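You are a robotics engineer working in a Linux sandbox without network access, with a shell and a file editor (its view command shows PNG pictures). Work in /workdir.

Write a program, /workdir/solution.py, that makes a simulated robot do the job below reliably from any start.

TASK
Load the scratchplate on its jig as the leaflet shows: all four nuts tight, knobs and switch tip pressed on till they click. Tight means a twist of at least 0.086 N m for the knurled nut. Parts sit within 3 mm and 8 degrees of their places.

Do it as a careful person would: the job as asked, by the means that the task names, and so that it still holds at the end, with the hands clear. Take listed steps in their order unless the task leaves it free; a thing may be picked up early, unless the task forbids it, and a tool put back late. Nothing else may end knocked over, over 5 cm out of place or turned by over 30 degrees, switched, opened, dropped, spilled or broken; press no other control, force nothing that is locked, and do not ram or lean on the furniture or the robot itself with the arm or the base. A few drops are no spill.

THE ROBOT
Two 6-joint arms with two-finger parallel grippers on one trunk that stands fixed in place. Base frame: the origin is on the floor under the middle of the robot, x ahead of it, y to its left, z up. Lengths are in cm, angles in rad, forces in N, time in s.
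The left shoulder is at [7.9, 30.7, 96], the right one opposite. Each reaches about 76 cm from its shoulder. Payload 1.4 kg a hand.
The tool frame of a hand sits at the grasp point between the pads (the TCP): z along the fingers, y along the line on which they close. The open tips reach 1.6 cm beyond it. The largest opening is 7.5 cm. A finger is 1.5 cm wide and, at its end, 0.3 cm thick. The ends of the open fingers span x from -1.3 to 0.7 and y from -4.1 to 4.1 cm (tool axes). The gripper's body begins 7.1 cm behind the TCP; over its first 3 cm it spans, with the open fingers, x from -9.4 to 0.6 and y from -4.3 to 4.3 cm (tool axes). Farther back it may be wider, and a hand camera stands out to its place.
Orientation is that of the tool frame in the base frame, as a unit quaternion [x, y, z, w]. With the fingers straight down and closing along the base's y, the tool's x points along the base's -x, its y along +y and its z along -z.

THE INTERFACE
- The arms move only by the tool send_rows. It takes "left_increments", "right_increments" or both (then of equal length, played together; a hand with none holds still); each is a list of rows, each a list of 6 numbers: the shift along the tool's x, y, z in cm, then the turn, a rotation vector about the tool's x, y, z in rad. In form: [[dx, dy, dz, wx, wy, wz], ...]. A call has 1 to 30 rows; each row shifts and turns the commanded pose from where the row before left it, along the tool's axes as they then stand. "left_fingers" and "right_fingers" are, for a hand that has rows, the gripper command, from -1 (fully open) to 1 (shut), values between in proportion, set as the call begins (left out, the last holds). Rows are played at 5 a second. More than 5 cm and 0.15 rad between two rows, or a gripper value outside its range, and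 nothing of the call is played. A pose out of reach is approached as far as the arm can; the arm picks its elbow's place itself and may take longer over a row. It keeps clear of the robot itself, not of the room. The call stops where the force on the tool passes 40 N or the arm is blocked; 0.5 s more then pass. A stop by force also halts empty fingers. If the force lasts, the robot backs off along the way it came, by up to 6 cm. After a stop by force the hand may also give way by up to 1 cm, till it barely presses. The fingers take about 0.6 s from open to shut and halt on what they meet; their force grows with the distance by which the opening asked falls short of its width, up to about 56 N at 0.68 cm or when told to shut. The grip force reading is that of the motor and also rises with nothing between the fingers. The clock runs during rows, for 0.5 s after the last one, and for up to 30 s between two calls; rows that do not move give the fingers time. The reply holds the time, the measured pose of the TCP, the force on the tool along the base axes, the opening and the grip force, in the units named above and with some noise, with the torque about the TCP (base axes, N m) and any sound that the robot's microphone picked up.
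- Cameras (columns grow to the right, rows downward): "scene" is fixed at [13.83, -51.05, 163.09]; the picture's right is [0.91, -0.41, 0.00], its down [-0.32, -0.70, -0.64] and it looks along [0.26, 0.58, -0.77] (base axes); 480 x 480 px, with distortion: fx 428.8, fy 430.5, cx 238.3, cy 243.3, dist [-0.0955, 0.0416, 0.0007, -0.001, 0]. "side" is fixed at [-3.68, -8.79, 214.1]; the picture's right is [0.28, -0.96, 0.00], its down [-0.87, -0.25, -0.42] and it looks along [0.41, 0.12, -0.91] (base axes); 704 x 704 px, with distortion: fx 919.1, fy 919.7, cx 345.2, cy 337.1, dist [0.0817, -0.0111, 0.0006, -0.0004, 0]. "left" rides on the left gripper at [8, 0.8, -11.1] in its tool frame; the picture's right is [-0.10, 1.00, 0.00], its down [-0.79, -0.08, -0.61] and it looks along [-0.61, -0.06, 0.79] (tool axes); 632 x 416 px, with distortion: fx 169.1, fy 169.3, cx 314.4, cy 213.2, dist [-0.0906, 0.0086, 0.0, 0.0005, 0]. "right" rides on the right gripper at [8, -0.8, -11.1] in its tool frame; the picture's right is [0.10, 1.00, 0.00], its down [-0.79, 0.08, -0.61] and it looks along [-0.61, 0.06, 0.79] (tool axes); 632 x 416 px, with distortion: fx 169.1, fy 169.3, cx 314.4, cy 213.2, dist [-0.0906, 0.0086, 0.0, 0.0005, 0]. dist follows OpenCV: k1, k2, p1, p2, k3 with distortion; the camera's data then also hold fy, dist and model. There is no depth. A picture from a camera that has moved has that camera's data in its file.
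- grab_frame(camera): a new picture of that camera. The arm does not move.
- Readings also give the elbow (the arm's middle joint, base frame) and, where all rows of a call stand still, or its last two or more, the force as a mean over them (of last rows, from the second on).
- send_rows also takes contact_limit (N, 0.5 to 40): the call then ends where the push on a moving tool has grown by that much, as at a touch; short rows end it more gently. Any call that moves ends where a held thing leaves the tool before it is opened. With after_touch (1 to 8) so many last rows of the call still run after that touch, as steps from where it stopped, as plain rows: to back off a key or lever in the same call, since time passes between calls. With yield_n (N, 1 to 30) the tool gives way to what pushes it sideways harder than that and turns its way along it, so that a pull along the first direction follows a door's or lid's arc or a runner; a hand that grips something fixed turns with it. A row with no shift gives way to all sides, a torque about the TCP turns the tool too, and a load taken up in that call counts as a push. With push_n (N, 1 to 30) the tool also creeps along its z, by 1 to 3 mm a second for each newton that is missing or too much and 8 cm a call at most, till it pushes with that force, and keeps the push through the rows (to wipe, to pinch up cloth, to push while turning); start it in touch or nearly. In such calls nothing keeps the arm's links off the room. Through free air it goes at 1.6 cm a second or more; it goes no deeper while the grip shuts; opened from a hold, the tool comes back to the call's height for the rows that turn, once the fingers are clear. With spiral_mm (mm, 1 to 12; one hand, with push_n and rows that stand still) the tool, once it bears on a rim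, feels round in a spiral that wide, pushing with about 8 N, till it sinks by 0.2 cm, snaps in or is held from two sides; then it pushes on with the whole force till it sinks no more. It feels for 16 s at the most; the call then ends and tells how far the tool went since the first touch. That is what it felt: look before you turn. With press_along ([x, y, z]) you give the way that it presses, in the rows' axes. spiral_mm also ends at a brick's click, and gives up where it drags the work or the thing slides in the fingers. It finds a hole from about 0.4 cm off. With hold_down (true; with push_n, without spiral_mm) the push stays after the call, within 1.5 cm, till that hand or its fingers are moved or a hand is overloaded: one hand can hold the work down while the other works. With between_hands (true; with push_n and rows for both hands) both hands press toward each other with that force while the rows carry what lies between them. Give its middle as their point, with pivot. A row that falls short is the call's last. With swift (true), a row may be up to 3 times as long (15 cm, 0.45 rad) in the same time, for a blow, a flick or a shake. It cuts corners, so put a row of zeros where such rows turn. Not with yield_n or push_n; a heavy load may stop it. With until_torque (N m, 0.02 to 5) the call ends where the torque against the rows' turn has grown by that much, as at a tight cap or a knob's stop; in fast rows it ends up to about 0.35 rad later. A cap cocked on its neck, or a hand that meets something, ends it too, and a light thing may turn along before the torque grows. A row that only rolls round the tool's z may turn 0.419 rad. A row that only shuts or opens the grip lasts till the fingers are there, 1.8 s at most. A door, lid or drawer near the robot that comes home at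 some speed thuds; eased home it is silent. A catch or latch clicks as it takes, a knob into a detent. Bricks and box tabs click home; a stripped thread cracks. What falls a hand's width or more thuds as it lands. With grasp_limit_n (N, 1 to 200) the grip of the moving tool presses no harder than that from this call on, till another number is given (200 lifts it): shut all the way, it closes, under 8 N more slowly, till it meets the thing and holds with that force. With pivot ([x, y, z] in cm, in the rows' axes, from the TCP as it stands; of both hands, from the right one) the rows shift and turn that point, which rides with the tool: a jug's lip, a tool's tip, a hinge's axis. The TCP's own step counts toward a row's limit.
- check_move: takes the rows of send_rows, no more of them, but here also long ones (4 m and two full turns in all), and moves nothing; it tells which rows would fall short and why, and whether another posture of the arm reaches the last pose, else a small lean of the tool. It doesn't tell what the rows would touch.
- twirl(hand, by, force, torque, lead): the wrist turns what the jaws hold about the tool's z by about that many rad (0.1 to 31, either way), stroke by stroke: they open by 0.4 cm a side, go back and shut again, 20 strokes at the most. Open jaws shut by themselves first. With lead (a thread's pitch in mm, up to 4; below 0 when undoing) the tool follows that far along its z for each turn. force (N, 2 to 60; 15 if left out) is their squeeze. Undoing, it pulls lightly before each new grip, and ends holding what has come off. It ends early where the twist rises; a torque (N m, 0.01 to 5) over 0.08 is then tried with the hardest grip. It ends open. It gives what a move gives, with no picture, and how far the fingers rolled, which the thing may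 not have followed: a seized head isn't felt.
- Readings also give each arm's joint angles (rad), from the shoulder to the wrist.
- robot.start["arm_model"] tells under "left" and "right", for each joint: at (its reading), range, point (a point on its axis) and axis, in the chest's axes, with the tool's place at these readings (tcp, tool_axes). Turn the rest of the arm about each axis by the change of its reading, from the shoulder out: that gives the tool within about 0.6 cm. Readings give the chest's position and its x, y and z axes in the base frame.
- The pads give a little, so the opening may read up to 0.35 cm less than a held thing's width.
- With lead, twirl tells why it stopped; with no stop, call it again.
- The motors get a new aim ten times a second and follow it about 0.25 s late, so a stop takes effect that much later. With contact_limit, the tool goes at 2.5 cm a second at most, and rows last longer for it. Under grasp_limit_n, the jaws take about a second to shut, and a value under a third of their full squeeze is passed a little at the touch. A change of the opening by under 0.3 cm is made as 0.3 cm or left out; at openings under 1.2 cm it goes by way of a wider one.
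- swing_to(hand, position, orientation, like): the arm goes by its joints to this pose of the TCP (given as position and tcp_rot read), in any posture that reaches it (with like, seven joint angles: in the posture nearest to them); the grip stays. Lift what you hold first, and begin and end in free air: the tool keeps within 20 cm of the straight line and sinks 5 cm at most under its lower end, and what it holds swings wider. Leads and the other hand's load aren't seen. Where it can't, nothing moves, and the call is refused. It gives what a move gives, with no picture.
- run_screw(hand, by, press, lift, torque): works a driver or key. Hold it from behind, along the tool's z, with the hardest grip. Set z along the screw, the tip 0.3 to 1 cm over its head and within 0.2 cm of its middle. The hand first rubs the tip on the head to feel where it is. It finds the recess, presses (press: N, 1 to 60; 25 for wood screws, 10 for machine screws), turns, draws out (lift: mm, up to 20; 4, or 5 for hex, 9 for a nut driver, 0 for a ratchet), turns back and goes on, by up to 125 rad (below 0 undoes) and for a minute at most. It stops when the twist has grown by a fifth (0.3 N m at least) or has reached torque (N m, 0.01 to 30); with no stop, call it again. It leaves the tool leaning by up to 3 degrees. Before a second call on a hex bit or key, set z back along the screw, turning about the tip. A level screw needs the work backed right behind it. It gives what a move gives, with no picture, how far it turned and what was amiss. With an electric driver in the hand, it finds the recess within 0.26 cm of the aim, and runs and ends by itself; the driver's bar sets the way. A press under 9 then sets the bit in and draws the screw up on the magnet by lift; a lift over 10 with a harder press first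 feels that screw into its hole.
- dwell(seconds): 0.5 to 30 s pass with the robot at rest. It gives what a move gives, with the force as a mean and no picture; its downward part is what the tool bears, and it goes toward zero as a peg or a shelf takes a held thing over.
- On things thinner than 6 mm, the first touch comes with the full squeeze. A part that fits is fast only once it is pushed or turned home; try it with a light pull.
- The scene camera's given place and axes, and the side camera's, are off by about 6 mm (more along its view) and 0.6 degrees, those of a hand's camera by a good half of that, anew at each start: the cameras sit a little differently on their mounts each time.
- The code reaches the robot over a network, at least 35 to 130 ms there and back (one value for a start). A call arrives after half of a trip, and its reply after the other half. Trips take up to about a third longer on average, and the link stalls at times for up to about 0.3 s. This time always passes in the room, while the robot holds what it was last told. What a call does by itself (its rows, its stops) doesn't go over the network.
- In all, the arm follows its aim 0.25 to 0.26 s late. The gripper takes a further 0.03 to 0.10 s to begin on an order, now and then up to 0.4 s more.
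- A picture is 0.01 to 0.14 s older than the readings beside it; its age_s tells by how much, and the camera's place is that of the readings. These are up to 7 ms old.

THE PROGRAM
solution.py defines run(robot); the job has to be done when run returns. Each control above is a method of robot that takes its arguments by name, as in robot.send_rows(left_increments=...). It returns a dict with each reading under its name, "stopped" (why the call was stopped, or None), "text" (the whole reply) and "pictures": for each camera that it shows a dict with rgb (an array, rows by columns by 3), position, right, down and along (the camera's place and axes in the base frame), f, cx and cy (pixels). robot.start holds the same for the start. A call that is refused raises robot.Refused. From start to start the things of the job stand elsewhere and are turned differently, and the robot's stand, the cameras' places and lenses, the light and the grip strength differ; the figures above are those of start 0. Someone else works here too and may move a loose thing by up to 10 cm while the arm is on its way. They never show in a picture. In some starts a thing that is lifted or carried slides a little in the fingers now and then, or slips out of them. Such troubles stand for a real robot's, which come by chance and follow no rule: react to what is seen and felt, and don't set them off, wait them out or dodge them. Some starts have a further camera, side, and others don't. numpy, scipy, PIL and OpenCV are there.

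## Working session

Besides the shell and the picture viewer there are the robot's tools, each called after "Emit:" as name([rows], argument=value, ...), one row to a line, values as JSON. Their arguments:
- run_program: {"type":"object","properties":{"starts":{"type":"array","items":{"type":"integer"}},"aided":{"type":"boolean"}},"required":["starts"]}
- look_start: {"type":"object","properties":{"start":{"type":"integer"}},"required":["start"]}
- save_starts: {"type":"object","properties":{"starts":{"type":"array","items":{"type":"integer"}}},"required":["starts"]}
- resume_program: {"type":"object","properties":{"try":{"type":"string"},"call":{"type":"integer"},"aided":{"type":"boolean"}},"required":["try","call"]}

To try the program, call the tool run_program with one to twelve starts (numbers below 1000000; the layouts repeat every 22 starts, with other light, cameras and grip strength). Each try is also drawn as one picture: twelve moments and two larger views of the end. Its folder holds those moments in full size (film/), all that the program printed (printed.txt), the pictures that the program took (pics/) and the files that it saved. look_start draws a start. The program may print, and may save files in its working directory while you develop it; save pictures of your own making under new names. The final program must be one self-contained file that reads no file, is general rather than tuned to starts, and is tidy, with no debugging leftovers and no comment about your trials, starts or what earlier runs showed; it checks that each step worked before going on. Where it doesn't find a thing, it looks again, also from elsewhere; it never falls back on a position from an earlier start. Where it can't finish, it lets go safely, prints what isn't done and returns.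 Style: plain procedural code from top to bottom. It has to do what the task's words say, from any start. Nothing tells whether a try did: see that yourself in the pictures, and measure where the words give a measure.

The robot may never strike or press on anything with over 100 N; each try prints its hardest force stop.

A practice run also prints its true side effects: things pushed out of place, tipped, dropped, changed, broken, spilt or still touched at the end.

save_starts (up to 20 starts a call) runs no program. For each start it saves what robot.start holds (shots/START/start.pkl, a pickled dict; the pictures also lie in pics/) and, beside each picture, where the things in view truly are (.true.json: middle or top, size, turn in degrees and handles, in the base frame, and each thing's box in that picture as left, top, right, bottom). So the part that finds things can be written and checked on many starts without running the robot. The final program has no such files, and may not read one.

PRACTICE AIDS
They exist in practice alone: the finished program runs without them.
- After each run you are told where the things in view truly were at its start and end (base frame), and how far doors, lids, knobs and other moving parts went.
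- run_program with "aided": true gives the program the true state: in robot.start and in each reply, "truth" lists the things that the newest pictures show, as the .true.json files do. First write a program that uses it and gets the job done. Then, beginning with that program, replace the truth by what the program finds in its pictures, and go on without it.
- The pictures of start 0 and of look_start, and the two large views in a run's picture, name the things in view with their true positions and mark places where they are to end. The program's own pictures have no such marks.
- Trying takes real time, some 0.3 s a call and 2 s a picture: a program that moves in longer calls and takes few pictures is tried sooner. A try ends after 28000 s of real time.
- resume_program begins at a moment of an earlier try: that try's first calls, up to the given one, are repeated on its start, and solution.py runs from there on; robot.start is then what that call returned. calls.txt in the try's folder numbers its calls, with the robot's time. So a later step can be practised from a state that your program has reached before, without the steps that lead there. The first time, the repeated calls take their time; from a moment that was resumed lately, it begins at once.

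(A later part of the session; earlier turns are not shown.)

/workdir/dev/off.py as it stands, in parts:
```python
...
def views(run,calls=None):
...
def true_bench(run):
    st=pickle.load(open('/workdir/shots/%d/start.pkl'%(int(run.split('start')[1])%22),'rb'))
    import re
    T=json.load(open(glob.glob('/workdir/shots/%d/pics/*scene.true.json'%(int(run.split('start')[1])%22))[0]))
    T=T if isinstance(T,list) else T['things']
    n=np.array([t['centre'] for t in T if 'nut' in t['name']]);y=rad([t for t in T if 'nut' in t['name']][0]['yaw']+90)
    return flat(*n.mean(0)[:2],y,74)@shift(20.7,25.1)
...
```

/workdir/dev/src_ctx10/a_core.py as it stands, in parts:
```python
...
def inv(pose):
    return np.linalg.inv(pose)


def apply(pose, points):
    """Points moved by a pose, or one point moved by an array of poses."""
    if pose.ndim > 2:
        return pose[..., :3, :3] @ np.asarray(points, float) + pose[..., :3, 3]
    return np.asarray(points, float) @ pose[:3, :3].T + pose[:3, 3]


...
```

```bash
cd /workdir && cat src/f_job.py
```

```text
# ------------------------------------------------------------- loose fits

# For each kind: the height of its underside when seated and when it first meets what takes it,
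# and how far to turn it to and fro when it does not go in.
SEATS = {"pickup": (2.2, 2.6, 0.012), "cap": (2.47, 4.1, 0.012), "switch": (1.03, 2.6, 0.04), "pot": (2.12, 2.6, 0.06),
         "jack": (1.4, 2.6, 0.04)}
HOLE_GRID = np.stack(np.meshgrid(*[np.linspace(-0.48, 0.48, 25)] * 2, indexing="ij"), -1)


def come_over(hand, hover):
    """Carry the held part to a pose just over its place; False if it has slid in the fingers."""
    travel(hand, raised(hover, 1.1) @ inv(state[hand]["held"]["grip"]))
    if slid(hand, look(hand)):
        return False
    align(hand, hover)
    return True


def next_spot(tries, heading=0.0):
    """Where to aim for a hole, from its supposed place, after tries that missed: pairs of the aim and the spot touched.

    The place is least sure along the heading, which is the way that the camera looks."""
    chance = (1 + ((HOLE_GRID @ turn(2, heading)[:2, :2]) ** 2 / (0.11, 0.055)).sum(-1)) ** -3
    for _, touched in tries:
        chance = chance * (1 - 0.85 * np.exp(-((HOLE_GRID - touched[:2]) ** 2).sum(-1) / 0.013))
    likeliest = HOLE_GRID.reshape(-1, 2)[np.argmax(cv2.GaussianBlur(chance, (0, 0), 1.5))]
    return likeliest - sum((touched[:2] - aim for aim, touched in tries[-4:]), np.zeros(2)) / (len(tries[-4:]) + 1.5)


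def peck(hand, tool, lift, depth):
    """Lift the hand, come down at a pose and press lightly there."""
    path = [raised(state[hand]["aim"], lift + 0.12), raised(tool, lift), raised(tool, lift)] if lift else []
    path += [raised(tool, z) for z in (0.2, 0.05, -0.12, -0.12, -0.12)]
    glide(hand, path, [0] * (len(path) - 2) + [depth / 2, depth], 0.5)
    carry(hand, where(hand))


def lower(hand, target, rim, twist=0.0):
    """Bring the held part past the rim at which it may catch, down to a target; False if it does not get there."""
    part, tries = state[hand]["held"], []
    drop = rim - target[2, 3]
    on_rim, hover = raised(target, drop), raised(target, drop + 0.2)
    if not come_over(hand, hover):
        return False
    lifted = True
    for attempt in range(18):
        aim, yaw = next_spot(tries, hand_angles(state[hand]["aim"])[0]), twist * min(attempt / 3, 2) * np.sin(2.4 * attempt)
        peck(hand, shift(*aim) @ on_rim @ turn(2, yaw) @ inv(part["grip"]), 0 if lifted else 0.35, 0.3)
        touched = part["pose"][:3, 3] - on_rim[:3, 3]
        note("    peck", aim, yaw, touched)
        entered = touched[2] < max([-0.21] + [spot[2] - 0.25 for _, spot in tries])
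        tries.append((aim, touched))
        if entered:
            descend(hand, shift(*touched[:2]) @ raised(target, -0.15) @ turn(2, yaw) @ inv(part["grip"]), 0.06)
            view = look(hand, steady=False)
            note("  down", to_six(inv(target) @ part["pose"]), view["agree"], tr(part))
            if part["pose"][2, 3] < target[2, 3] + min(0.32, 0.62 * drop) and misfit(part, target)[0] < 0.5:
                return True
        lifted = entered or attempt % 6 == 5
        if lifted:
            move(hand, raised(hover, 0.2) @ inv(part["grip"]), step=0.4, rest=2)
            if slid(hand, look(hand)):
                return False
            align(hand, hover)
    return False


def insert(hand, target):
    """Lower the held part into its pocket, or a cap over its pickup, and let go."""
    part = state[hand]["held"]
    if not lower(hand, target, *SEATS[part["kind"]][1:]):
        return False
    let_go(hand)
    part["pose"] = target
    note("  seated", tr(part))
    return True


def easiest_part(kind, target):
    """The loose part of a kind that is easiest to bring to a target. If none is known, it is looked for."""
    loose = of_kind(kind, False) or [dict(kind=kind, pose=shift(*HANDY), placed=False)]
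    return max(loose, key=lambda part: plan_move(part, target)["merit"]) if len(loose) > 1 else loose[0]


def load(kind, target, put):
    """Put a part of a kind in one of its places."""
    bring(easiest_part(kind, target), target, put)


# --------------------------------------------------------------- the plate

PLATE_TOP = 3.85
BUSHING_TOPS = (4.32, 4.32, 4.32, 4.45)
HOLE_MIDDLES = np.c_[STUDS + SLOTS, np.zeros(7)]


def tilted(height):
    """The plate's pose at a height over the studs, with its far side raised so that the fingers stay clear of the caps."""
    return shift(-4.8, 0, height + 0.12) @ turn(1, -0.11) @ shift(4.8, 0, -0.12)


def held_plate(hand, steady=True):
    """Look where the held plate is; returns how well its edges fit and where its stud holes are."""
    plate, view = state[hand]["held"], look(hand, steady)
    plate["pose"], fit = fit_plate([view], plate["pose"], level_frame(view["tool"], apply(view["tool"], (0, 0, 1))))
    plate["grip"] = inv(view["tool"]) @ plate["pose"]
    holes = apply(plate["pose"], HOLE_MIDDLES[:4] + [0, 0, 0.12]) - HOLE_MIDDLES[:4] - [0, 0, 0.12]
    note("  plate", fit, holes.mean(0), holes[:, 2], to_six(plate["pose"])[3:], view["agree"], tr(plate))
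    return fit, holes


def plate_is_handy(hand):
    """Whether the hand can bring the plate down, as it now lies in the fingers."""
    plate = state[hand]["held"]
    return np.isfinite(merit(hand, (tilted(4.6) @ inv(plate["grip"]))[None], plate["width"], height_maps(plate))[0])


def thread_plate(hand):
    """Lower the held plate over the shafts; False if it has slid too far in the fingers."""
    plate = state[hand]["held"]
    travel(hand, tilted(6.7) @ inv(plate["grip"]))
    for _ in range(14):
        fit, holes = held_plate(hand)
        aside, highest = np.linalg.norm(holes[:, :2], axis=1).max(), holes[:3, 2].max()
        if fit < 0.42 or not plate_is_handy(hand):
            return False
        if highest < 5.5 and aside < 0.35:
            return True
        if 6.0 < highest < 6.45 and aside < 0.11:
            descend(hand, tilted(5.1) @ inv(plate["grip"]), 0.02)
        else:
            settle(hand, raised(state[hand]["aim"], max(0, 6.2 - highest)), tilted(6.2) @ inv(plate["grip"]),
                   step=0.5, within=0.06, tries=2)
    return False


def hook_plate(hand):
    """Peck with the threaded plate till its holes have passed the rims of the bushings."""
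    plate, tries = state[hand]["held"], []
    settle(hand, tilted(4.7) @ inv(plate["grip"]), step=0.3, within=0.07, tries=2)
    held_plate(hand)
    for _ in range(24):
        aim = np.clip(next_spot(tries), -0.25, 0.25)
        tool = shift(*aim) @ tilted(4.32) @ inv(plate["grip"])
        glide(hand, [raised(state[hand]["aim"], 0.6)] * bool(tries) + [raised(tool, z) for z in (0.35, 0.35, 0.2, 0.1)]
              + [shift(0.05 * np.cos(2 * k), 0.05 * np.sin(2 * k), -0.05 * k) @ tool for k in range(7)] + [raised(tool, -0.35)], 0.0, 0.5)
        fit, holes = held_plate(hand, False)
        note("    peck", aim)
        if (holes[:, 2] < np.array(BUSHING_TOPS) - 0.13).all() or fit < 0.42 or not plate_is_handy(hand):
            return
        tries.append((aim, holes.mean(0)))


def fingertips_on(hand, point):
    """The most upright pose in which the open fingers stand on the plate to both sides of a point."""
    leans = np.arange(0.1, 0.95, 0.05)
    poses = hand_pose(point, 0.0, leans)
    return poses[np.argmax(merit(hand, raised(poses, 0.1), 4.9, height_maps(of_kind("plate")[0])) - leans)]


def knead(hand, plate, spot, size, phase):
    """Press lightly on the plate with the fingertips, and drag it to and fro through its place in ever other directions."""
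    touch = apply(plate["pose"], [*spot, 0.25])
    tool = fingertips_on(hand, [*spot, touch[2]])
    on_plate = shift(*(touch[:2] - spot)) @ tool
    travel(hand, raised(on_plate, 0.5))
    glide(hand, [raised(on_plate, 0.2), on_plate, on_plate, on_plate, tool, tool], [0, 0, 0.2, 0.3, 0.3, 0.3], 0.5)
    steps = np.arange(1, 25)
    ways, angles = size * np.sin(steps * np.pi / 4), phase + 0.14 * steps
    glide(hand, shift(ways * np.cos(angles), ways * np.sin(angles)) @ tool, 0.3 - 0.12 * np.sin(steps * np.pi / 2) ** 2, 0.5)
    note("    knead", spot, size, corner_of(where(hand))[2] - touch[2], lag(hand)[:3])
    if corner_of(where(hand))[2] < touch[2] - 0.17:
        descend(hand, raised(tool, PLATE_TOP - 0.3 - touch[2]), 0.1)
    move(hand, raised(tool, 0.7), step=0.4)


def lay_plate(hand, _):
    """Put the plate on, and work it down over the bushings and the caps with the fingertips."""
    plate, target = state[hand]["held"], shift(0, 0, POST_TOP)
    if not thread_plate(hand):
        return False
    hook_plate(hand)
    let_go(hand)
    plate["pose"] = raised(target, 0.35)
    state["ground"] = np.maximum(state["ground"], np.float32(1.3) * state["stand"])
    for attempt in range(14):
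        try:
            travel(hand, fingertips_on(hand, (-4.0, 0, 7.2)), 4.9)
            found, fit = fit_plate([look(hand)], plate["pose"], plate["pose"])
            plate["pose"] = found if fit > 0.45 else raised(target, 0.5)
            rises = apply(plate["pose"], HOLE_MIDDLES)[:, 2] - POST_TOP
            note("  laid", fit, to_six(inv(target) @ plate["pose"]), rises, tr(plate))
            if rises.max() < 0.22 and misfit(plate, target)[0] < 0.25:
                plate["pose"] = target
                return True
            spots = [(-4.5, 0), (-4.3, -4.8)] if rises[:4].max() > 0.55 and attempt % 4 < 3 else [(-2.4, 2.0), (2.5, 2.0), (-2.4, -3.6)]
            knead(hand, plate, np.array(spots[attempt % len(spots)]), (0.25, 0.4, 0.55)[attempt % 3], 1.3 * attempt)
        except Blocked:
            back_off()
    raise Trouble("the plate does not go down")
```

```bash
cd /workdir && cat src/g_fasten.py src/h_run.py
```

```text
# ---------------------------------------------------- nuts, knobs and tip

SHAFT_TOPS = (5.96, 5.72, 5.72)
PITCH = 0.075
NUT_TWIST = 0.15
NUT_OPENING = 2.4


def stud_at(target):
    return int(np.argmin([norm(target[:2, 3] - stud) for stud in STUDS]))


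def free_arc(hand, stud, tool, maps):
    """The first and last heading of the widest clockwise arc round a stud that a tool pose about the origin can follow."""
    headings = outward(hand, stud) + np.arange(1.8, -1.81, -0.1)
    poses = flat(*stud, headings) @ tool
    elbows = inverse(hand, read_pose(hand, poses))[0][:, 2]
    free = (arm_room(hand, poses) > 0.1) & (elbows > 0.72) & (clearance(raised(poses, 0.15), NUT_OPENING + 0.3, maps) > 0)
    runs = [run for run in np.split(np.arange(len(free)), np.flatnonzero(np.diff(free)) + 1) if free[run[0]]]
    run = max(runs, key=len, default=[18])
    spare = max(0, len(run) - 25) // 2
    return headings[run[spare]], headings[run[-1 - spare]]


def nut_arc(hand, stud):
    """A tool pose about the origin for turning a nut, as upright as the reach allows, and the ends of its arc."""
    maps, options = height_maps(), []
    for lean in np.arange(0.1, 0.8, 0.05):
        tool = pad_pose(lean, PLATE_TOP + 0.02, PLATE_TOP + 0.4)
        first, last = free_arc(hand, stud, tool, maps)
        options.append((np.log(first - last + 0.01) - 2.5 * lean, tool, first, last))
    _, tool, first, last = max(options, key=lambda option: option[0])
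    if first - last < 0.3:
        raise Trouble("a nut is out of reach")
    return tool, first, last


def swing(hand, stud, tool, heading, step, wait, shake=0, **options):
    """Turn the hand round a stud to a heading, by step a row and after some rows of waiting; returns how far it got."""
    arm = state[hand]
    start = heading + wrap(hand_angles(arm["aim"])[0] - heading)
    headings = np.r_[[start] * wait, np.linspace(start, heading, int(abs(heading - start) / step) + 2)[1:]]
    poses = flat(*stud, headings) @ tool
    reads = list(commands(hand, poses))
    if step < 0.15:
        reads = fine_steps(hand, arm["command"], reads)
    arm["aim"] = poses[-1]
    play(hand, reads + (shaken(hand, reads[-1], shake, 0.6) if shake else []), swift=step > 0.15, **options)
    return abs(wrap(hand_angles(arm["aim"])[0] - start))


def has_nut(hand):
    return abs(reading(hand, "gripper_width") - 1.48) < 0.2


def run_down(hand, stud, tool, first, last, height):
    """Run a nut nearly down from a height, in quick strokes with a light grip; False if the fingers keep missing it."""
    misses = 0
    while height > PLATE_TOP + 0.05 and misses < 3:
        level = raised(tool, max(0.08, height - PLATE_TOP - 0.2))
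        angle = swing(hand, stud, level, last, 0.3, 1, opening=1.25, grasp_limit_n=200)
        misses = 0 if has_nut(hand) else misses + 1
        height -= has_nut(hand) * angle * PITCH / (2 * np.pi)
        swing(hand, stud, level, first, 0.3, 1, 3, opening=NUT_OPENING)
        learn(hand, 0.4)
    return misses < 3


def tighten(hand, stud, tool, first, last):
    """Turn a nut on with a hard grip, till twice in a row the twist passes what is asked for."""
    firm = misses = 0
    for _ in range(24):
        angle = swing(hand, stud, tool, max(last, first - 1.6), 0.14, 4, opening=0, grasp_limit_n=50, until_torque=NUT_TWIST)
        resists = "torque" in (state["reply"]["stopped"] or "") or reading(hand, "wrist_torque")[2] > NUT_TWIST + 0.15
        firm, misses = ((firm + 1) * resists, 0) if has_nut(hand) else (firm, misses + 1)
        note("    tighten", angle, resists, reading(hand, "gripper_width"), reading(hand, "wrist_torque")[2], lag(hand)[:3])
        if firm == 2 or misses == 2:
            break
        swing(hand, stud, raised(tool, 0.04), first, 0.28, 3, 4, opening=NUT_OPENING, grasp_limit_n=200)
        note("    back", lag(hand)[:3], state[hand]["lead"][:3])
        if norm(lag(hand)[:3]) > 0.45:
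            break
        learn(hand, 0.3)
    fingers(hand, NUT_OPENING, rows=4)
    return firm == 2


def nut_height(hand, nut, stud):
    """How high on its stud the nut is seen, and how well its edges fit there."""
    view = look(hand)
    pose, fit = max((search_pose([view], SHAPES["nut"], nudges(shift(*stud, z), 0.05, 3), surroundings(nut))
                     for z in np.arange(PLATE_TOP - 0.1, 4.6, 0.05)), key=lambda found: found[1])
    note("  nut at", pose[2, 3], fit, view["agree"], tr(nut))
    return pose[2, 3], fit


def set_on_bushing(hand, target):
    """Bring the held nut down on its bushing, over the shaft where there is one."""
    index = stud_at(target)
    if index < len(SHAFT_TOPS):
        return lower(hand, target, SHAFT_TOPS[index])
    if not come_over(hand, raised(target, 0.35)):
        return False
    return descend(hand, raised(target, -0.15) @ inv(state[hand]["held"]["grip"]), 0.02)


def screw_on(hand, target):
    """Set the held nut on its bushing, start it, run it down and tighten it."""
    nut, index = state[hand]["held"], stud_at(target)
    stud, top = STUDS[index], BUSHING_TOPS[index]
    tool = inv(nut["grip"])
    tool = turn(2, -hand_angles(tool)[0]) @ shift(0, 0, top) @ tool
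    first, last = free_arc(hand, stud, tool, height_maps(nut))
    if first > last:
        target = flat(*stud, yaw_of(turn(2, first) @ tool @ nut["grip"]), top)
    if not set_on_bushing(hand, target):
        return False
    if first > last:
        swing(hand, stud, raised(tool, -0.15), last, 0.12, 0)
    let_go(hand)
    nut["pose"], height = target, top - 0.02
    for _ in range(6):
        try:
            tool, first, last = nut_arc(hand, stud)
            note("  arc", hand_angles(tool), first, last)
            start = flat(*stud, first) @ tool
            travel(hand, raised(start, 1.6), NUT_OPENING)
            nut_height(hand, nut, stud)
            settle(hand, raised(start, 0.3), within=0.08)
            tight = run_down(hand, stud, tool, first, last, height) and tighten(hand, stud, tool, first, last)
            move(hand, raised(state[hand]["aim"], 1.6), step=0.6, rest=2)
        except Blocked:
            fingers(hand, NUT_OPENING)
            back_off()
            continue
        height, fit = nut_height(hand, nut, stud)
        if tight:
            nut["pose"] = shift(*stud, PLATE_TOP)
            return True
        if fit < 0.2:
            state["parts"] = [part for part in state["parts"] if part is not nut]
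            return False
    raise Trouble("a nut does not get tight")


def clicked():
    return any("snap" in sound or "click" in sound for sound in state["heard"])


def press_on(hand, target):
    """Put the held knob or tip on its shaft and press, harder and harder, till it clicks."""
    part, state["heard"] = state[hand]["held"], []
    if not lower(hand, target, SHAFT_TOPS[stud_at(target)]) and not clicked():
        return False
    start, rise = where(hand), give(hand, measured(hand))[1]
    for force in range(5, 36, 3):
        carry(hand, where(hand))
        if clicked() or misfit(part, target)[0] > 0.7:
            break
        glide(hand, [raised(start, corner_of(where(hand))[2] - corner_of(start)[2])] * 2, force * rise, 0.4)
        note("    press", force, where(hand)[:3, 3] - start[:3, 3], part["pose"][2, 3], reading(hand, "ft_force"))
    if not clicked():
        move(hand, where(hand), raised(where(hand), 2.0), step=0.5)
        return False
    let_go(hand)
    part["pose"] = raised(target, -0.1)
    look(hand)
    note("  pressed on", tr(part))
    return True


# ----------------------------------------------------------------- the job

# The leaflet's steps in their order: the kind of part, the pose to bring it to, and how it is fitted there.
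STEPS = ([(kind, shift(*slot, SEATS[kind][0]), insert) for kind in ("pickup", "cap") for slot in SLOTS]
         + [(kind, shift(*STUDS[k], SEATS[kind][0]), insert) for kind, k in (("pot", 1), ("pot", 2), ("jack", 3), ("switch", 0))]
         + [("plate", tilted(4.1), lay_plate)]
         + [("nut", shift(*stud, top), screw_on) for stud, top in zip(STUDS, BUSHING_TOPS)]
         + [(kind, shift(*STUDS[k], height), press_on) for kind, k, height in (("tip", 0, 5.5), ("knob", 1, 4.6), ("knob", 2, 4.6))])


def withdraw():
    """Put down what is still held, and take both arms away."""
    for hand in SIDE:
        for action in ([put_aside] if state[hand]["held"] else []) + [park]:
            try:
                action(hand)
            except (Trouble, state["robot"].Refused):
                if state[hand]["held"]:
                    fingers(hand, state[hand]["held"]["width"] + 1.0)
                    state[hand]["held"] = None
                back_off()


def run(robot):
    begin(robot)
    done = 0
    try:
        survey()
        for step in STEPS:
            load(*step)
            done += 1
            checkpoint(step[0])
        print("The scratchplate is loaded.")
    except (Trouble, robot.Refused) as trouble:
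        print("Stopped because %s. Not done: %s." % (trouble, ", ".join(step[0] for step in STEPS[done:])))
    withdraw()
```

```bash
cd /workdir && tail -n 8 src/a_core.py; head -n 60 src/b_see.py; echo ......; sed -n 298,372p src/c_parts.py; cat dev/hooks.py; cat dev/off.py; cat dev/lg.sh; cat build.sh
```

```text
    state.clear()
    state.update(robot=robot, reply=robot.start, heard=[], bench=shift(0, 0, BENCH_HEIGHT), parts=[], wall=np.inf,
                 ground=0.0)
    for hand in SIDE:
        state[hand] = dict(errors=np.zeros(len(ERROR_SPREAD)), drift=np.eye(4), command=measured(hand), lead=np.zeros(6),
                           doubt=9.0, mount=CAMERA_MOUNT[hand], sights=[], finger_edges=[], hurried=False, held=None,
                           parked=False, practised=False, barred=[])
        state[hand]["aim"] = where(hand)


# ---------------------------------------------------------------- pictures

EDGE_BLEED = 0.2


def project(view, points):
    """Pixels of points given in the camera's frame."""
    k1, k2, p1, p2 = view["dist"][:4]
    depth = np.maximum(points[..., 2], 1e-3)
    x, y = points[..., 0] / depth, points[..., 1] / depth
    r2 = np.minimum(x * x + y * y, 12)
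    gain = 1 + k1 * r2 + k2 * r2 * r2
    return np.stack([(x * gain + 2 * p1 * x * y + p2 * (r2 + 2 * x * x)) * view["f"] + view["cx"],
                     (y * gain + p1 * (r2 + 2 * y * y) + 2 * p2 * x * y) * view["fy"] + view["cy"]], -1)


def pixels(view, points):
    """Pixels of bench points."""
    return project(view, apply(inv(view["pose"]), points))


def in_frame(view, spots, border=4):
    height, width = view["rgb"].shape[:2]
    return ((spots[..., 0] > border) & (spots[..., 0] < width - 1 - border)
            & (spots[..., 1] > border) & (spots[..., 1] < height - 1 - border))


def sample(image, spots, method=cv2.INTER_CUBIC):
    grid = np.clip(spots, -1e4, 1e4).astype(np.float32).reshape(len(spots), -1, 2)
    values = cv2.remap(image, grid, None, method, borderMode=cv2.BORDER_REPLICATE)
    return values.reshape(spots.shape[:-1] + image.shape[2:])


def make_view(picture):
    view = {key: picture[key] for key in ("rgb", "f", "cx", "cy")}
    view["fy"] = picture.get("fy", picture["f"])
    view["dist"] = np.array(picture.get("dist", np.zeros(5)), float)
    view["soft"] = cv2.GaussianBlur(picture["rgb"].astype(np.float32), (0, 0), 0.7)
    u, _, v = np.linalg.svd(np.array([picture["right"], picture["down"], picture["along"]]).T)
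    view["given"] = shift(picture["position"])
    view["given"][:3, :3] = u @ v
    view["pose"] = inv(state["bench"]) @ view["given"]
    view["hidden"] = np.zeros(picture["rgb"].shape[:2], np.uint8)
    return view


def find_edges(image, spots, normals, span):
    """The steepest fall of brightness along each normal: its place and its steepness."""
    steps = np.arange(-span - 1, span + 1.01, 0.5)
    profile = sample(image, spots[:, None] + steps[None, :, None] * normals[:, None])
    fall, steps = profile[:, :-2] - profile[:, 2:], steps[1:-1]
    best = np.clip(np.argmax(fall * np.exp(-0.3 * (steps / span) ** 2), 1), 1, len(steps) - 2)
    before, peak, after = (fall[np.arange(len(best)), best + k] for k in (-1, 0, 1))
    offset = steps[best] + 0.5 * np.clip(0.5 * (before - after) / np.minimum(before - 2 * peak + after, -1e-6), -1, 1)
    return spots + offset[:, None] * normals, np.where(abs(offset) < span, peak, 0)


def edge_normals(view, pose, points, along, outward):
......
        spots = (shape @ turn(2, yaw)[:2, :2].T / CELL + half) * 4 + 1.5
        cv2.fillPoly(fine, [np.round(spots[:, ::-1] * 16).astype(np.int32)], value, shift=4)
    band = cv2.dilate(fine, cv2.getStructuringElement(cv2.MORPH_ELLIPSE, (29, 29))) - cv2.dilate(fine, np.ones((5, 5)))
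    inside, band = (cv2.resize(mask.astype(np.float32), None, fx=0.25, fy=0.25, interpolation=cv2.INTER_AREA)
                    for mask in (fine, band))
    return inside / inside.sum() - band / band.sum()


def candidates(views, kind, region, count):
    """The places in a region (x from, x to, y from, y to) whose colours look most like a kind."""
    large = kind in ("plate", "strip")
    margin = 14 if large else 5
    xs, ys = (np.arange(low - margin, high + margin, CELL) for low, high in (region[:2], region[2:]))
    layers = [colour_layer(views, colours, height, xs, ys) for colours, height, *_ in PATCHES[kind]]
    yaws = np.arange(0, PERIODS.get(kind, np.pi) + 1e-3, rad(3 if large else 10))
    best, best_yaw = np.full(layers[0].shape, -9.0), np.zeros(layers[0].shape)
    for yaw in yaws:
        scores = sum(weight * cv2.filter2D(layer, -1, stencil(outline, holes, yaw))
                     for layer, (_, _, outline, holes, weight) in zip(layers, PATCHES[kind]))
        best_yaw[scores > best] = yaw
        best = np.maximum(best, scores)
    edge = int(margin / CELL)
    best[:edge], best[-edge:], best[:, :edge], best[:, -edge:] = -9, -9, -9, -9
    found = []
    for _ in range(count):
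        i, j = np.unravel_index(np.argmax(best), best.shape)
        found.append((float(best[i, j]), xs[i], ys[j], best_yaw[i, j]))
        best[max(0, i - 7):i + 8, max(0, j - 7):j + 8] = -9
    return found


def corners(solid):
    return np.vstack([np.c_[solid["outline"], np.full(len(solid["outline"]), z)] for z in (solid["bottom"], solid["top"])])


def bodies(kind):
    return PLATE_BODIES if kind == "plate" else SHAPES[kind]


def points_of(kind, pose):
    return apply(pose, np.vstack([corners(solid) for solid in bodies(kind)]))


def grounded(kind, pose, height=0.0):
    """The pose moved up or down till its lowest point is at a height."""
    return shift(0, 0, height - points_of(kind, pose)[:, 2].min()) @ pose


def upright(part):
    return part["pose"][2, 2] > 0.8


def solids(parts, but=None):
    """The parts' convex solids as planes in the bench frame."""
    return [moved_planes(solid["planes"], part["pose"]) for part in parts if part is not but
            for solid in bodies(part["kind"])]


def carry(hand, tool):
    """Move the held part along with the tool."""
    part = state[hand]["held"]
    if part:
        part["pose"] = tool @ part["grip"]


def nearest_views(views, pose, count):
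    """The views that show a place best."""
    def worth(view):
        point = apply(inv(view["pose"]), pose[:3, 3] + [0, 0, 1])
        spot = project(view, point)[None]
        clear = point[2] > 1 and in_frame(view, spot, 10)[0] and not sample(view["hidden"], spot, cv2.INTER_NEAREST)[0]
        return clear * view["pose"][2, 3] / norm(point) ** 3
    return [view for view in sorted(views, key=worth, reverse=True)[:count] if worth(view) > 0]




import pickle as _pk, time as _time
LIMIT=[3300,620];_LOG=open('views.pks','wb');cv2.setNumThreads(1);_OUT=open('out.txt','w');_T0=_time.time();_CALLS=[0]
np.set_printoptions(precision=3,suppress=True,linewidth=200)
def note(*w):
    print(f"[{_CALLS[0]} {state['reply']['time_s']:.0f}s]",*[round(x,3) if isinstance(x,float) else x for x in w],file=_OUT,flush=True)
class _Spy:
    def __init__(s,r): s.r=r;s.start=r.start;s.Refused=r.Refused
    def __getattr__(s,n):
        f=getattr(s.r,n)
        def g(**k):
            x=f(**k);_CALLS[0]+=1
            if x.get('time_s',0)>LIMIT[0] or x.get('time_s',0)>state.get('ck_t',0)+LIMIT[1]: raise RuntimeError('dev time limit')
            if n!='grab_frame':
                L=[l for l in x['text'].split('\n') if not l.startswith(('time_s','left_','right_','chest','left joints','right joints','stops so far'))]
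                if L and n!='check_move': note('  TEXT',n,' | '.join(L)[:600])
            if 'truth' in x and x['truth']: state['truth']=x['truth']
            return x
        return g
_look0=look
def look(*a,**k):
    v=_look0(*a,**k);v['call']=_CALLS[0];v['mount']=state[v['hand']]['mount'];v['bench']=state['bench'];v['truth']=state.get('truth')
    _pk.dump(dict({k:x for k,x in v.items() if k not in('soft','tones','grain','tints','solids')},parts=[dict(p,views=[]) for p in state['parts']],held=[p is state[v['hand']]['held'] for p in state['parts']]),_LOG);_LOG.flush();return v
def save():
    for p in state['parts']: p['views']=[]
    _pk.dump({k:v for k,v in state.items() if k not in('robot',)},open('state.pkl','wb'))
    import resource;note('real',_time.time()-_T0,'cpu',_time.process_time(),'rss',resource.getrusage(0).ru_maxrss//1024)
def truth(name):
    return [inv(state['bench'])@flat(t['centre'][0],t['centre'][1],rad(t['yaw']),74) for t in state['robot'].start['truth'] if name in t['name']]
main=run
def run(robot):
    import traceback
    try: main(_Spy(robot))
    except Exception: print(traceback.format_exc()[-150:]);note(traceback.format_exc())
    save()
def tr(part):
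    kind=part['kind'];T=[t for t in state.get('truth',[]) if {'pickup':'coil','pot':'potent','tip':'tip','switch':'toggle'}.get(kind,kind) in t['name']]
    if not T: return None
    n=[t['centre'] for t in state['robot'].start['truth'] if 'nut' in t['name']]
    B=state['bench']
    if abs(yaw_of(B))<0.1 and len(n)==4: B=shift(n[0][0]+20.7,max(c[1] for c in n)+19.4,74)
    t=min(T,key=lambda t:norm(apply(inv(B),t['centre'])[:2]-part['pose'][:2,3]))
    return 'T',apply(inv(B),t['centre'])[:2].round(2).tolist(),t['yaw'],t['tilt'],np.round(np.array(t['foot_top_z'])-74,2).tolist()
def checkpoint(w=''):
    state['ck_t']=state['reply']['time_s']
    _pk.dump(dict({k:v for k,v in state.items() if k not in('robot','reply')},parts=[dict(p,views=[]) for p in state['parts']]),open('ck%d.pkl'%_CALLS[0],'wb'));note('CK',w,state['left']['lead'])
def resume(robot,path,call):
    state.clear();state.update(_pk.load(open('/workdir/runs/'+path,'rb')));state.update(robot=robot,reply=robot.start,ck_t=robot.start['time_s']);_CALLS[0]=call
    for h in SIDE: state[h].setdefault('doubt',9.0);state[h].setdefault('barred',[]);state[h].setdefault('practised',bool(state[h]['sights']))
    for p in state['parts']: p.setdefault('views',[])
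import sys,pickle,glob,os,json
_src=''.join(open(f).read() for f in sorted(glob.glob('/workdir/src/[a-y]_*.py')))
exec(compile(_src,'SRC','exec'))
np.set_printoptions(precision=3,suppress=True,linewidth=200)
def views(run,calls=None):
    if os.path.exists(f'/workdir/runs/{run}/views.pks'):
        V=[];f=open(f'/workdir/runs/{run}/views.pks','rb')
        try:
            while 1: V.append(pickle.load(f))
        except (EOFError,pickle.UnpicklingError): pass
    else: V=pickle.load(open(f'/workdir/runs/{run}/views.pkl','rb'))
    if calls is not None: V=[v for v in V if v['call'] in calls]
    for v in V: v['soft']=cv2.GaussianBlur(v['rgb'].astype(np.float32),(0,0),0.7)
    return V
def load_state(run):
    state.clear(); state.update(pickle.load(open(f'/workdir/runs/{run}/state.pkl','rb')))
def sheet(ims,n,path='/workdir/v/a.png'):
    H=max(i.shape[0] for i in ims);W=max(i.shape[1] for i in ims)
    ims=[np.pad(i,((0,H-i.shape[0]),(0,W-i.shape[1]),(0,0))) for i in ims]
    while len(ims)%n: ims.append(np.zeros_like(ims[0]))
    cv2.imwrite(path,np.clip(np.vstack([np.hstack(ims[i:i+n]) for i in range(0,len(ims),n)]),0,255)[:,:,::-1].astype(np.uint8))
def zoom(v,p,size=6,N=300,gain=1.0,lines=()):
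    """virtual pinhole, upright, aimed at bench point p; size cm across"""
    c=v['pose'][:3,3];p=np.array(p,float);z=(p-c)/norm(p-c);x=np.cross(z,[0,0,1.]);x/=norm(x);y=np.cross(z,x)
    g=(np.arange(N)-N/2+.5)*size/N
    P=p+g[None,:,None]*x+g[:,None,None]*y
    im=np.clip(sample(v['rgb'].astype('f4'),pixels(v,P))*gain,0,255).astype(np.uint8).copy()
    for L,col in lines:
        d=np.asarray(L,float)-c;k=norm(p-c)/(d@z);uv=np.c_[d@x*k,d@y*k]*N/size+N/2-.5
        cv2.polylines(im,[np.round(uv*16).astype(np.int32)],True,col,1,cv2.LINE_AA,4)
    return im
def label(im,t):
    cv2.putText(im,str(t),(3,14),0,0.45,(255,255,0),1,cv2.LINE_AA);return im
def old_views(run):
    V=views(run)
    for v in V: v['pose']=shift(0,0,0.2)@v['pose']
    return V
def top(v,z,x0,x1,y0,y1,s,gain=1.):
    im,ok=from_above(v,z,np.arange(x1,x0,-1/s),np.arange(y1,y0,-1/s)); return np.clip(im*ok[...,None]*gain,0,255).astype('u1')
def grid(im,x1,y1,s,step):
    im=im.copy()
    for x in np.arange(np.floor(x1/step)*step,x1-im.shape[0]/s,-step):
        r=int(round((x1-x)*s)); im[r:r+1,::4]=255; cv2.putText(im,'%g'%x,(0,r-1),0,0.35,(255,255,0),1)
    for y in np.arange(np.floor(y1/step)*step,y1-im.shape[1]/s,-step):
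        c=int(round((y1-y)*s)); im[::4,c:c+1]=255; cv2.putText(im,'%g'%y,(c+1,10),0,0.35,(255,255,0),1)
    return im
def zoom_fit(v,shape,pose,size=6,N=300,gain=1.3,others=(),at=None):
    rows=shown_edges(v,shape,pose,others)
    p=apply(pose,[0,0,0 if isinstance(shape,np.ndarray) else max(s['top'] for s in shape)/2]) if at is None else np.array(at,float)
    im=zoom(v,p,size,N,gain)
    c=v['pose'][:3,3];z=(p-c)/norm(p-c);x=np.cross(z,[0,0,1.]);x/=norm(x);y=np.cross(z,x)
    d=apply(pose,rows[:,0])-c;k=norm(p-c)/(d@z);uv=np.c_[d@x*k,d@y*k]*N/size+N/2-.5
    for q in uv: cv2.circle(im,tuple(np.round(q*16).astype(int)),14,(255,0,255),-1,cv2.LINE_AA,4)
    return im
YAW0={'pickup':90,'cap':90,'switch':90,'pot':90,'jack':90,'nut':0,'knob':0}
NAME={'coil':'pickup','pickup cap':'cap','switch':'switch','potent':'pot','jack':'jack','nut':'nut','knob':'knob','plate':'plate'}
def truths(v,run=None):
    out=[]
    T=v['truth'] if run is None else [t for w in run for t in (w['truth'] or [])]
    for t in {tuple(t['centre']):t for t in T}.values():
        k=[b for a,b in NAME.items() if a in t['name']][0]
        out.append((k,inv(v['bench'])@flat(t['centre'][0],t['centre'][1],rad(t['yaw']+90),t['foot_top_z'][0])))
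    return out
def show(v,k=1,extra=()):
    im=cv2.resize(v['rgb'],None,fx=k,fy=k,interpolation=cv2.INTER_CUBIC).copy()
    cs,_=cv2.findContours(cv2.resize(v['hidden'],None,fx=k,fy=k),cv2.RETR_LIST,cv2.CHAIN_APPROX_NONE);cv2.drawContours(im,cs,-1,(0,255,255),1)
    for pts,col in [(JIG_EDGES[:,0],(255,0,255))]+list(extra):
        for q in pixels(v,pts)[apply(inv(v['pose']),pts)[:,2]>1]: cv2.circle(im,tuple(np.round(((q+.5)*k-.5)*16).astype(int)),10,col,-1,cv2.LINE_AA,4)
    return im
def plot(series,W=420,H=300,title=''):
    """series: list of (x,y)"""
    im=np.full((H,W,3),30,np.uint8);X=np.concatenate([np.ravel(s[0]) for s in series]);Y=np.concatenate([np.ravel(s[1]) for s in series])
    x0,x1,y0,y1=X.min(),X.max()+1e-9,Y.min(),Y.max()+1e-9
    f=lambda x,y:np.c_[10+(np.asarray(x)-x0)/(x1-x0)*(W-20),H-10-(np.asarray(y)-y0)/(y1-y0)*(H-40)]
    for L in (([x0,x1],[0,0]),([0,0],[y0,y1])): cv2.polylines(im,[f(*L).astype(np.int32)],False,(90,90,90))
    for s,c in zip(series,[(255,80,80),(80,255,80),(100,150,255),(255,255,0),(255,0,255),(0,255,255)]*5):
        P=f(s[0],s[1]);cv2.polylines(im,[(P*16).astype(np.int32)],False,c,1,cv2.LINE_AA,4)
        for p in P: cv2.circle(im,tuple((p*16).astype(int)),24,c,-1,cv2.LINE_AA,4)
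    return label(im,'%s x %.3g..%.3g y %.3g..%.3g'%(title,x0,x1,y0,y1))
KN={'pickup':'coil','cap':'cap','pot':'potent','switch':'toggle','jack':'jack','nut':'nut','knob':'knob','plate':'plate'}
def true_bench(run):
    st=pickle.load(open('/workdir/shots/%d/start.pkl'%(int(run.split('start')[1])%22),'rb'))
    import re
    T=json.load(open(glob.glob('/workdir/shots/%d/pics/*scene.true.json'%(int(run.split('start')[1])%22))[0]))
    T=T if isinstance(T,list) else T['things']
    n=np.array([t['centre'] for t in T if 'nut' in t['name']]);y=rad([t for t in T if 'nut' in t['name']][0]['yaw']+90)
    return flat(*n.mean(0)[:2],y,74)@shift(20.7,25.1)
OFF={'pot':0.35}
def true_of(v,part,B):
    """upright truth pose nearest to a part"""
    kind=part['kind'];T=[t for t in v['truth'] or [] if KN.get(kind,'zz') in t['name']]
    if not T: return None
    t=min(T,key=lambda t:norm(apply(inv(B),t['centre'])[:2]-part['pose'][:2,3]))
    P=inv(B)@flat(t['centre'][0],t['centre'][1],rad(t['yaw']+90),t['foot_top_z'][0])@shift(OFF.get(kind,0),0)
    if kind not in('pot','plate') and abs(wrap(yaw_of(P)-yaw_of(part['pose'])))>1.6: P=P@turn(2,np.pi)
    return P
def held_of(v): return [p for p,h in zip(v['parts'],v['held']) if h][0]
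#!/bin/bash
# lg.sh run fromcall tocall [pattern to drop]
awk -v a=$2 -v b=$3 '{n=substr($1,2)+0; if(n>=a&&n<=b)print}' /workdir/runs/$1/out.txt | grep -v "${4:-zzzz}" | sed -E "s/  +/ /g; s/\[ /[/g; s/ \]/]/g; s/([ [-])0\./\1./g; s/\('T', /T/; s/, /,/g; s/TEXT send_rows//" | cut -c1-${W:-170}
#!/bin/bash
cd /workdir; cat src/[a-y]_*.py dev/hooks.py "$@" > solution.py; python3 -m py_compile solution.py
```

```bash
cd /workdir && ls runs | tail -n 30; ls runs/030_start72 2>/dev/null | head -50; ls start0 start0/pics; df -h . | tail -1
```

```text
023_start64
024_start66
024_start67
024_start69
024_start70
024_start71
024_start72
024_start74
024_start76
024_start79
024_start84
024_start86
024_start87
025_start74
026_start74
027_start74
028_start74
029_start74
030_start100
030_start102
030_start103
030_start49
030_start67
030_start72
030_start74
030_start76
030_start90
030_start95
030_start97
030_start99
calls.txt
ck110.pkl
ck131.pkl
ck157.pkl
ck182.pkl
ck241.pkl
ck265.pkl
ck289.pkl
ck309.pkl
ck363.pkl
ck425.pkl
ck60.pkl
ck78.pkl
film
film.png
out.txt
pics
printed.txt
solution.py
state.pkl
views.pks
start0:
pics

start0/pics:
000_left.json
000_left.png
000_right.json
000_right.png
000_scene.json
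000_scene.png
000_side.json
000_side.png
/dev/vda        252G   16G   66G  19% /
```

```bash
cd /workdir && W=200 dev/lg.sh 030_start72 363 520 "align\|  peck" | head -120; echo; W=200 dev/lg.sh 030_start99 440 520 "align\|  peck" | head -60
```

```text
[363 696s] laid .596 [-.052 -.041 .119 -.006 .002 -.005] [.1 .128 .156 .181 .07 .103 .136] T[.0,.2],-90.0,0,[3.6,3.8])
[363 696s] CK plate [.11 -.011 .157 -.002 .001 -.007]
[363 696s] plan nut left True -.2
[365 705s] pick nut left [. .4 -.]
[366 705s] fit .495 .767 [-.111 -.146 -. -. . .] (50,58)
[368 710s] lag [-.024 -.053 .002 .001 -.004 -.001] width 1.48 1.52 27.2 T[-20.7,-19.4],-90.0,0,[1.3,1.8])
[369 710s] held .568 [.013 -.009 .022 .001 -.002 .001] (54,60)
[373 719s] slid? .6047706 .6287011 .04 1.119 1.119 [. -. -.] [-4.852 4.723 7.161] T[-5.1,4.7],-23.0,0,[7.1,7.5])
[378 729s] down [.119 .02 -.002 -.004 -.002 .001] (34,45) T[-4.9,4.8],-23.0,0,[4.3,4.8])
[382 738s] arc [. .3 .] 1.068 -1.132
[384 744s] nut at 4.45 .41 (60,63) T[-4.9,4.8],-160.0,0,[4.3,4.7])
[419 847s]  stopped in row 16 (left hand): the torque grew by the amount asked; the commanded pose is now the measured one
[419 854s] tighten 1.371 True 1.41 -.07 [. . .]
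[420 858s] back [-.016 -.047 -.002] [. . .]
[421 858s]  stopped in row 11 (left hand): the torque grew by the amount asked; the commanded pose is now the measured one
[421 862s] tighten .526 True 1.41 -.19 [. . .]
[425 866s] nut at 3.8 .537 (95,95) T[-4.9,4.8],-78.0,0,[3.8,4.3])
[425 866s] CK nut [. . . . . .]
[425 866s] plan nut left True -.2
[428 878s] pick nut left [. .4 -.]
[429 878s] fit .448 .756 [-.191 -.005 -. . . -.] (67,73)
[431 883s] lag [-.123 .047 -.06 -.004 .002 -.001] width 1.48 1.52 31.7 T[-20.7,-23.3],-90.0,2,[1.3,1.8])
[432 883s] held .579 [.058 -.029 .051 -.005 .004 .001] (79,90)
[435 890s] slid? .82598585 .82598585 .0 1.358 1.358 [. . -.] [-4.881 .017 7.146] T[-5.0,.1],-28.0,2,[7.1,7.6])
[447 908s] down [-.062 .032 .045 -.006 -.002 -.003] (84,87) T[-5.0,.0],-28.0,1,[4.3,4.8])
[451 918s] arc [. .3 .] .88 -1.12
[453 924s] nut at 4.45 .502 (88,98) T[-4.9,.0],-165.0,0,[4.3,4.7])
[491 1030s] tighten 1.6 False 1.43 .06 [.003 -.308 -.153]
[492 1034s] back [.529 .032 -.118] [.181 .048 -.16]
[496 1038s] nut at 4.5 .444 (89,94) T[-4.8,.0],66.0,3,[4.3,4.9])
[496 1038s] arc [. .35 .] .98 -1.32
[500 1044s] nut at 4.5 .405 (83,89) T[-4.8,.0],66.0,3,[4.3,4.9])
[510 1068s]  stopped in row 7 (left hand): the held thing left the tool; the commanded pose is now the measured one
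[512 1073s]  stopped in row 4 (left hand): the held thing left the tool; the commanded pose is now the measured one
[518 1086s] nut at 4.3 .426 (82,92) T[-4.8,-.1],-27.0,2,[4.2,4.8])
[518 1086s] arc [. .35 .] .98 -1.32

[440 894s] tighten 1.6 False 1.45 .13 [-.094 -.076 .006]
[441 898s] back [-.008 .048 .008] [.042 -.101 .062]
[442 898s]  stopped in row 14 (left hand): the torque grew by the amount asked; the commanded pose is now the measured one
[442 904s] tighten .798 True 1.42 -.07 [. . .]
[443 906s] back [.012 -.012 .028] [. . .]
[444 906s]  stopped in row 8 (left hand): the torque grew by the amount asked; the commanded pose is now the measured one
[444 909s] tighten .171 True 1.42 .01 [-. . .]
[448 913s] nut at 3.85 .49 (70,76) T[-4.9,4.8],-104.0,0,[3.8,4.3])
[448 913s] CK nut [. . . . . .]
[448 913s] plan nut left True -.28
[449 922s] pick nut left [. .5 -.]
[450 922s] fit .379 .551 [-.262 -.293 . . -. -.] (63,79)
[452 926s] lag [-.056 -.172 -.036 .006 .003 -.001] width 1.49 1.52 28.7 T[-20.7,-23.3],-90.0,0,[1.3,1.7])
[453 926s] held .5 [-.036 .002 .069 .004 . -.002] (60,91)
[455 932s] slid? .8232745 .83705497 .04 1.294 1.294 [. . -.] [-4.776 -.121 7.023] T[-5.2,-.1],-46.0,0,[6.9,7.3])
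[465 947s] down [-.079 .025 .045 -.005 . -.005] (92,99) T[-4.9,.0],-46.0,0,[4.3,4.8])
[469 956s] arc [. .45 .] .577 -.923
[471 961s] nut at 4.4 .521 (91,98) T[-4.9,-.1],-148.0,0,[4.3,4.7])
[519 1084s] tighten 1.5 False 1.42 .05 [-.273 .203 -.259]
[520 1087s] back [-.307 -.017 -.271] [-.358 -.039 -.253]
```

```bash
cd /workdir && sed -n 450,494p runs/030_start72/calls.txt | cut -c1-220; cat runs/030_start72/printed.txt | cut -c1-400; W=200 dev/lg.sh 030_start99 520 560 "align\|  peck" | head -20
```

```text
450 916.4 s send_rows
451 917.7 s send_rows
452 924.0 s send_rows
453 924.2 s grab_frame
454 926.1 s send_rows
455 927.9 s send_rows
456 929.8 s send_rows
457 932.0 s send_rows
458 935.2 s send_rows
459 937.7 s send_rows
460 940.9 s send_rows
461 943.2 s send_rows
462 946.2 s send_rows
463 948.4 s send_rows
464 951.7 s send_rows
465 954.3 s send_rows
466 957.5 s send_rows
467 959.8 s send_rows
468 963.1 s send_rows
469 965.3 s send_rows
470 968.6 s send_rows
471 970.8 s send_rows
472 974.4 s send_rows
473 976.8 s send_rows
474 980.0 s send_rows
475 982.2 s send_rows
476 985.7 s send_rows
477 988.0 s send_rows
478 991.2 s send_rows
479 993.9 s send_rows
480 997.1 s send_rows
481 999.3 s send_rows
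482 1002.6 s send_rows
483 1004.9 s send_rows
484 1008.1 s send_rows
485 1010.4 s send_rows
486 1013.7 s send_rows
487 1015.9 s send_rows
488 1019.1 s send_rows
489 1021.4 s send_rows
490 1024.8 s send_rows
491 1030.1 s send_rows
492 1033.5 s send_rows
493 1034.9 s send_rows
494 1036.6 s send_rows
Stopped because a nut does not get tight. Not done: nut, nut, nut, tip, knob, knob.
[520 1087s] back [-.307 -.017 -.271] [-.358 -.039 -.253]
[521 1092s] tighten 1.5 False 1.19 .12 [-.493 .393 -.259]
[522 1096s] back [-.607 -.027 -.281] [-.37 -.04 -.264]
[526 1100s] nut at 4.35 .322 (86,98) T[-4.9,.0],-67.0,2,[4.3,4.8])
[526 1100s] arc [. .45 .] .577 -.923
[530 1105s] nut at 4.35 .377 (87,98) T[-4.9,.0],-67.0,2,[4.3,4.8])
[536 1116s]  stopped in row 7 (left hand): the held thing left the tool; the commanded pose is now the measured one
[540 1126s]  stopped in row 7 (left hand): the held thing left the tool; the commanded pose is now the measured one
[542 1131s]  stopped in row 7 (left hand): the held thing left the tool; the commanded pose is now the measured one
[544 1136s]  stopped in row 7 (left hand): the held thing left the tool; the commanded pose is now the measured one
[546 1141s]  stopped in row 7 (left hand): the held thing left the tool; the commanded pose is now the measured one
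[550 1148s] nut at 4.4 .415 (86,98) T[-4.9,.0],-160.0,2,[4.3,4.8])
[550 1148s] arc [. .45 .] .577 -.923
[553 1152s] nut at 4.4 .404 (90,98) T[-4.9,.0],-160.0,2,[4.3,4.8])
[559 1162s]  stopped in row 7 (left hand): the held thing left the tool; the commanded pose is now the measured one
```

```bash
cd /workdir && cat > dev/w31.py <<'E'
exec(open('dev/off.py').read())
for run,calls in (('030_start72',(425,453,496)),('030_start99',(448,471,524,525,526))):
    B=true_bench(run)
    for v in views(run,calls):
        print(run,v['call'])
        for t in v['truth']:
            if any(k in t['name'] for k in('potent','plate','toggle','nut','jack')):
                c=apply(inv(B),t['centre'])
                if c[0]>-10: print('  ',t['name'][:20],c[:2].round(2),t['yaw'],t['tilt'],np.round(np.array(t['foot_top_z'])-74,2))
E
python3 dev/w31.py
```

```text
030_start72 425
   toggle switch [-4.9  4.8] 88.0 0 [1. 6.]
   potentiometer [-5.3  0. ] -89.0 0 [2.1 5.8]
   potentiometer [-5.2 -4.8] -89.0 0 [2.1 5.8]
   output jack [-3.7 -9.5] -90.0 0 [1.4 4.5]
   tortoiseshell scratc [-0.1  0.3] -89.0 0 [3.6 3.8]
   knurled nut [-4.9  4.8] -78.0 0 [3.8 4.3]
030_start72 453
   toggle switch [-4.9  4.8] 87.0 0 [1. 6.]
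   potentiometer [-5.2  0. ] -92.0 0 [2.1 5.8]
   potentiometer [-5.2 -4.8] -89.0 0 [2.1 5.8]
   output jack [-3.7 -9.5] -90.0 0 [1.4 4.5]
   tortoiseshell scratc [-0.1  0.3] -90.0 0 [3.6 3.8]
   knurled nut [-4.9  4.8] -78.0 0 [3.8 4.3]
   knurled nut [-4.9  0. ] -165.0 0 [4.3 4.7]
030_start72 496
   toggle switch [-4.9  4.8] 89.0 2 [1.2 6.3]
   potentiometer [-4.9 -0.3] -9.0 3 [2.5 6.4]
   potentiometer [-5.2 -4.8] -88.0 0 [2.1 5.8]
   output jack [-3.6 -9.5] -90.0 0 [1.4 4.5]
   tortoiseshell scratc [0.  0.3] -89.0 2 [3.5 4.8]
   knurled nut [-4.9  4.9] -77.0 2 [4.1 4.6]
   knurled nut [-4.8  0. ] 66.0 3 [4.3 4.9]
030_start99 448
   toggle switch [-4.9  4.8] 87.0 0 [1. 6.]
   potentiometer [-5.2  0. ] -92.0 0 [2.1 5.8]
   potentiometer [-5.3 -4.8] -91.0 0 [2.1 5.8]
   output jack [-3.7 -9.5] 90.0 0 [1.4 4.5]
   tortoiseshell scratc [0.  0.3] -90.0 0 [3.6 3.8]
   knurled nut [-4.9  4.8] -104.0 0 [3.8 4.3]
030_start99 471
   toggle switch [-4.9  4.8] 87.0 0 [1. 6.]
   potentiometer [-5.2  0. ] -93.0 0 [2.1 5.8]
   potentiometer [-5.3 -4.8] -90.0 0 [2.1 5.8]
   output jack [-3.7 -9.5] 90.0 0 [1.4 4.5]
   tortoiseshell scratc [0.  0.3] -90.0 0 [3.6 3.8]
   knurled nut [-4.9  4.8] -104.0 0 [3.8 4.3]
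   knurled nut [-4.9 -0.1] -148.0 0 [4.3 4.7]
030_start99 526
   toggle switch [-4.8  4.8] 87.0 2 [1.4 6.5]
   potentiometer [-5.2  0.2] -132.0 2 [2.5 6.4]
   potentiometer [-5.3 -4.8] -92.0 0 [2.1 5.8]
   output jack [-3.7 -9.5] 90.0 0 [1.4 4.5]
   tortoiseshell scratc [0.  0.2] -91.0 2 [3.5 4.5]
   knurled nut [-4.8  4.8] -103.0 2 [4.3 4.8]
   knurled nut [-4.9  0. ] -67.0 2 [4.3 4.8]
```

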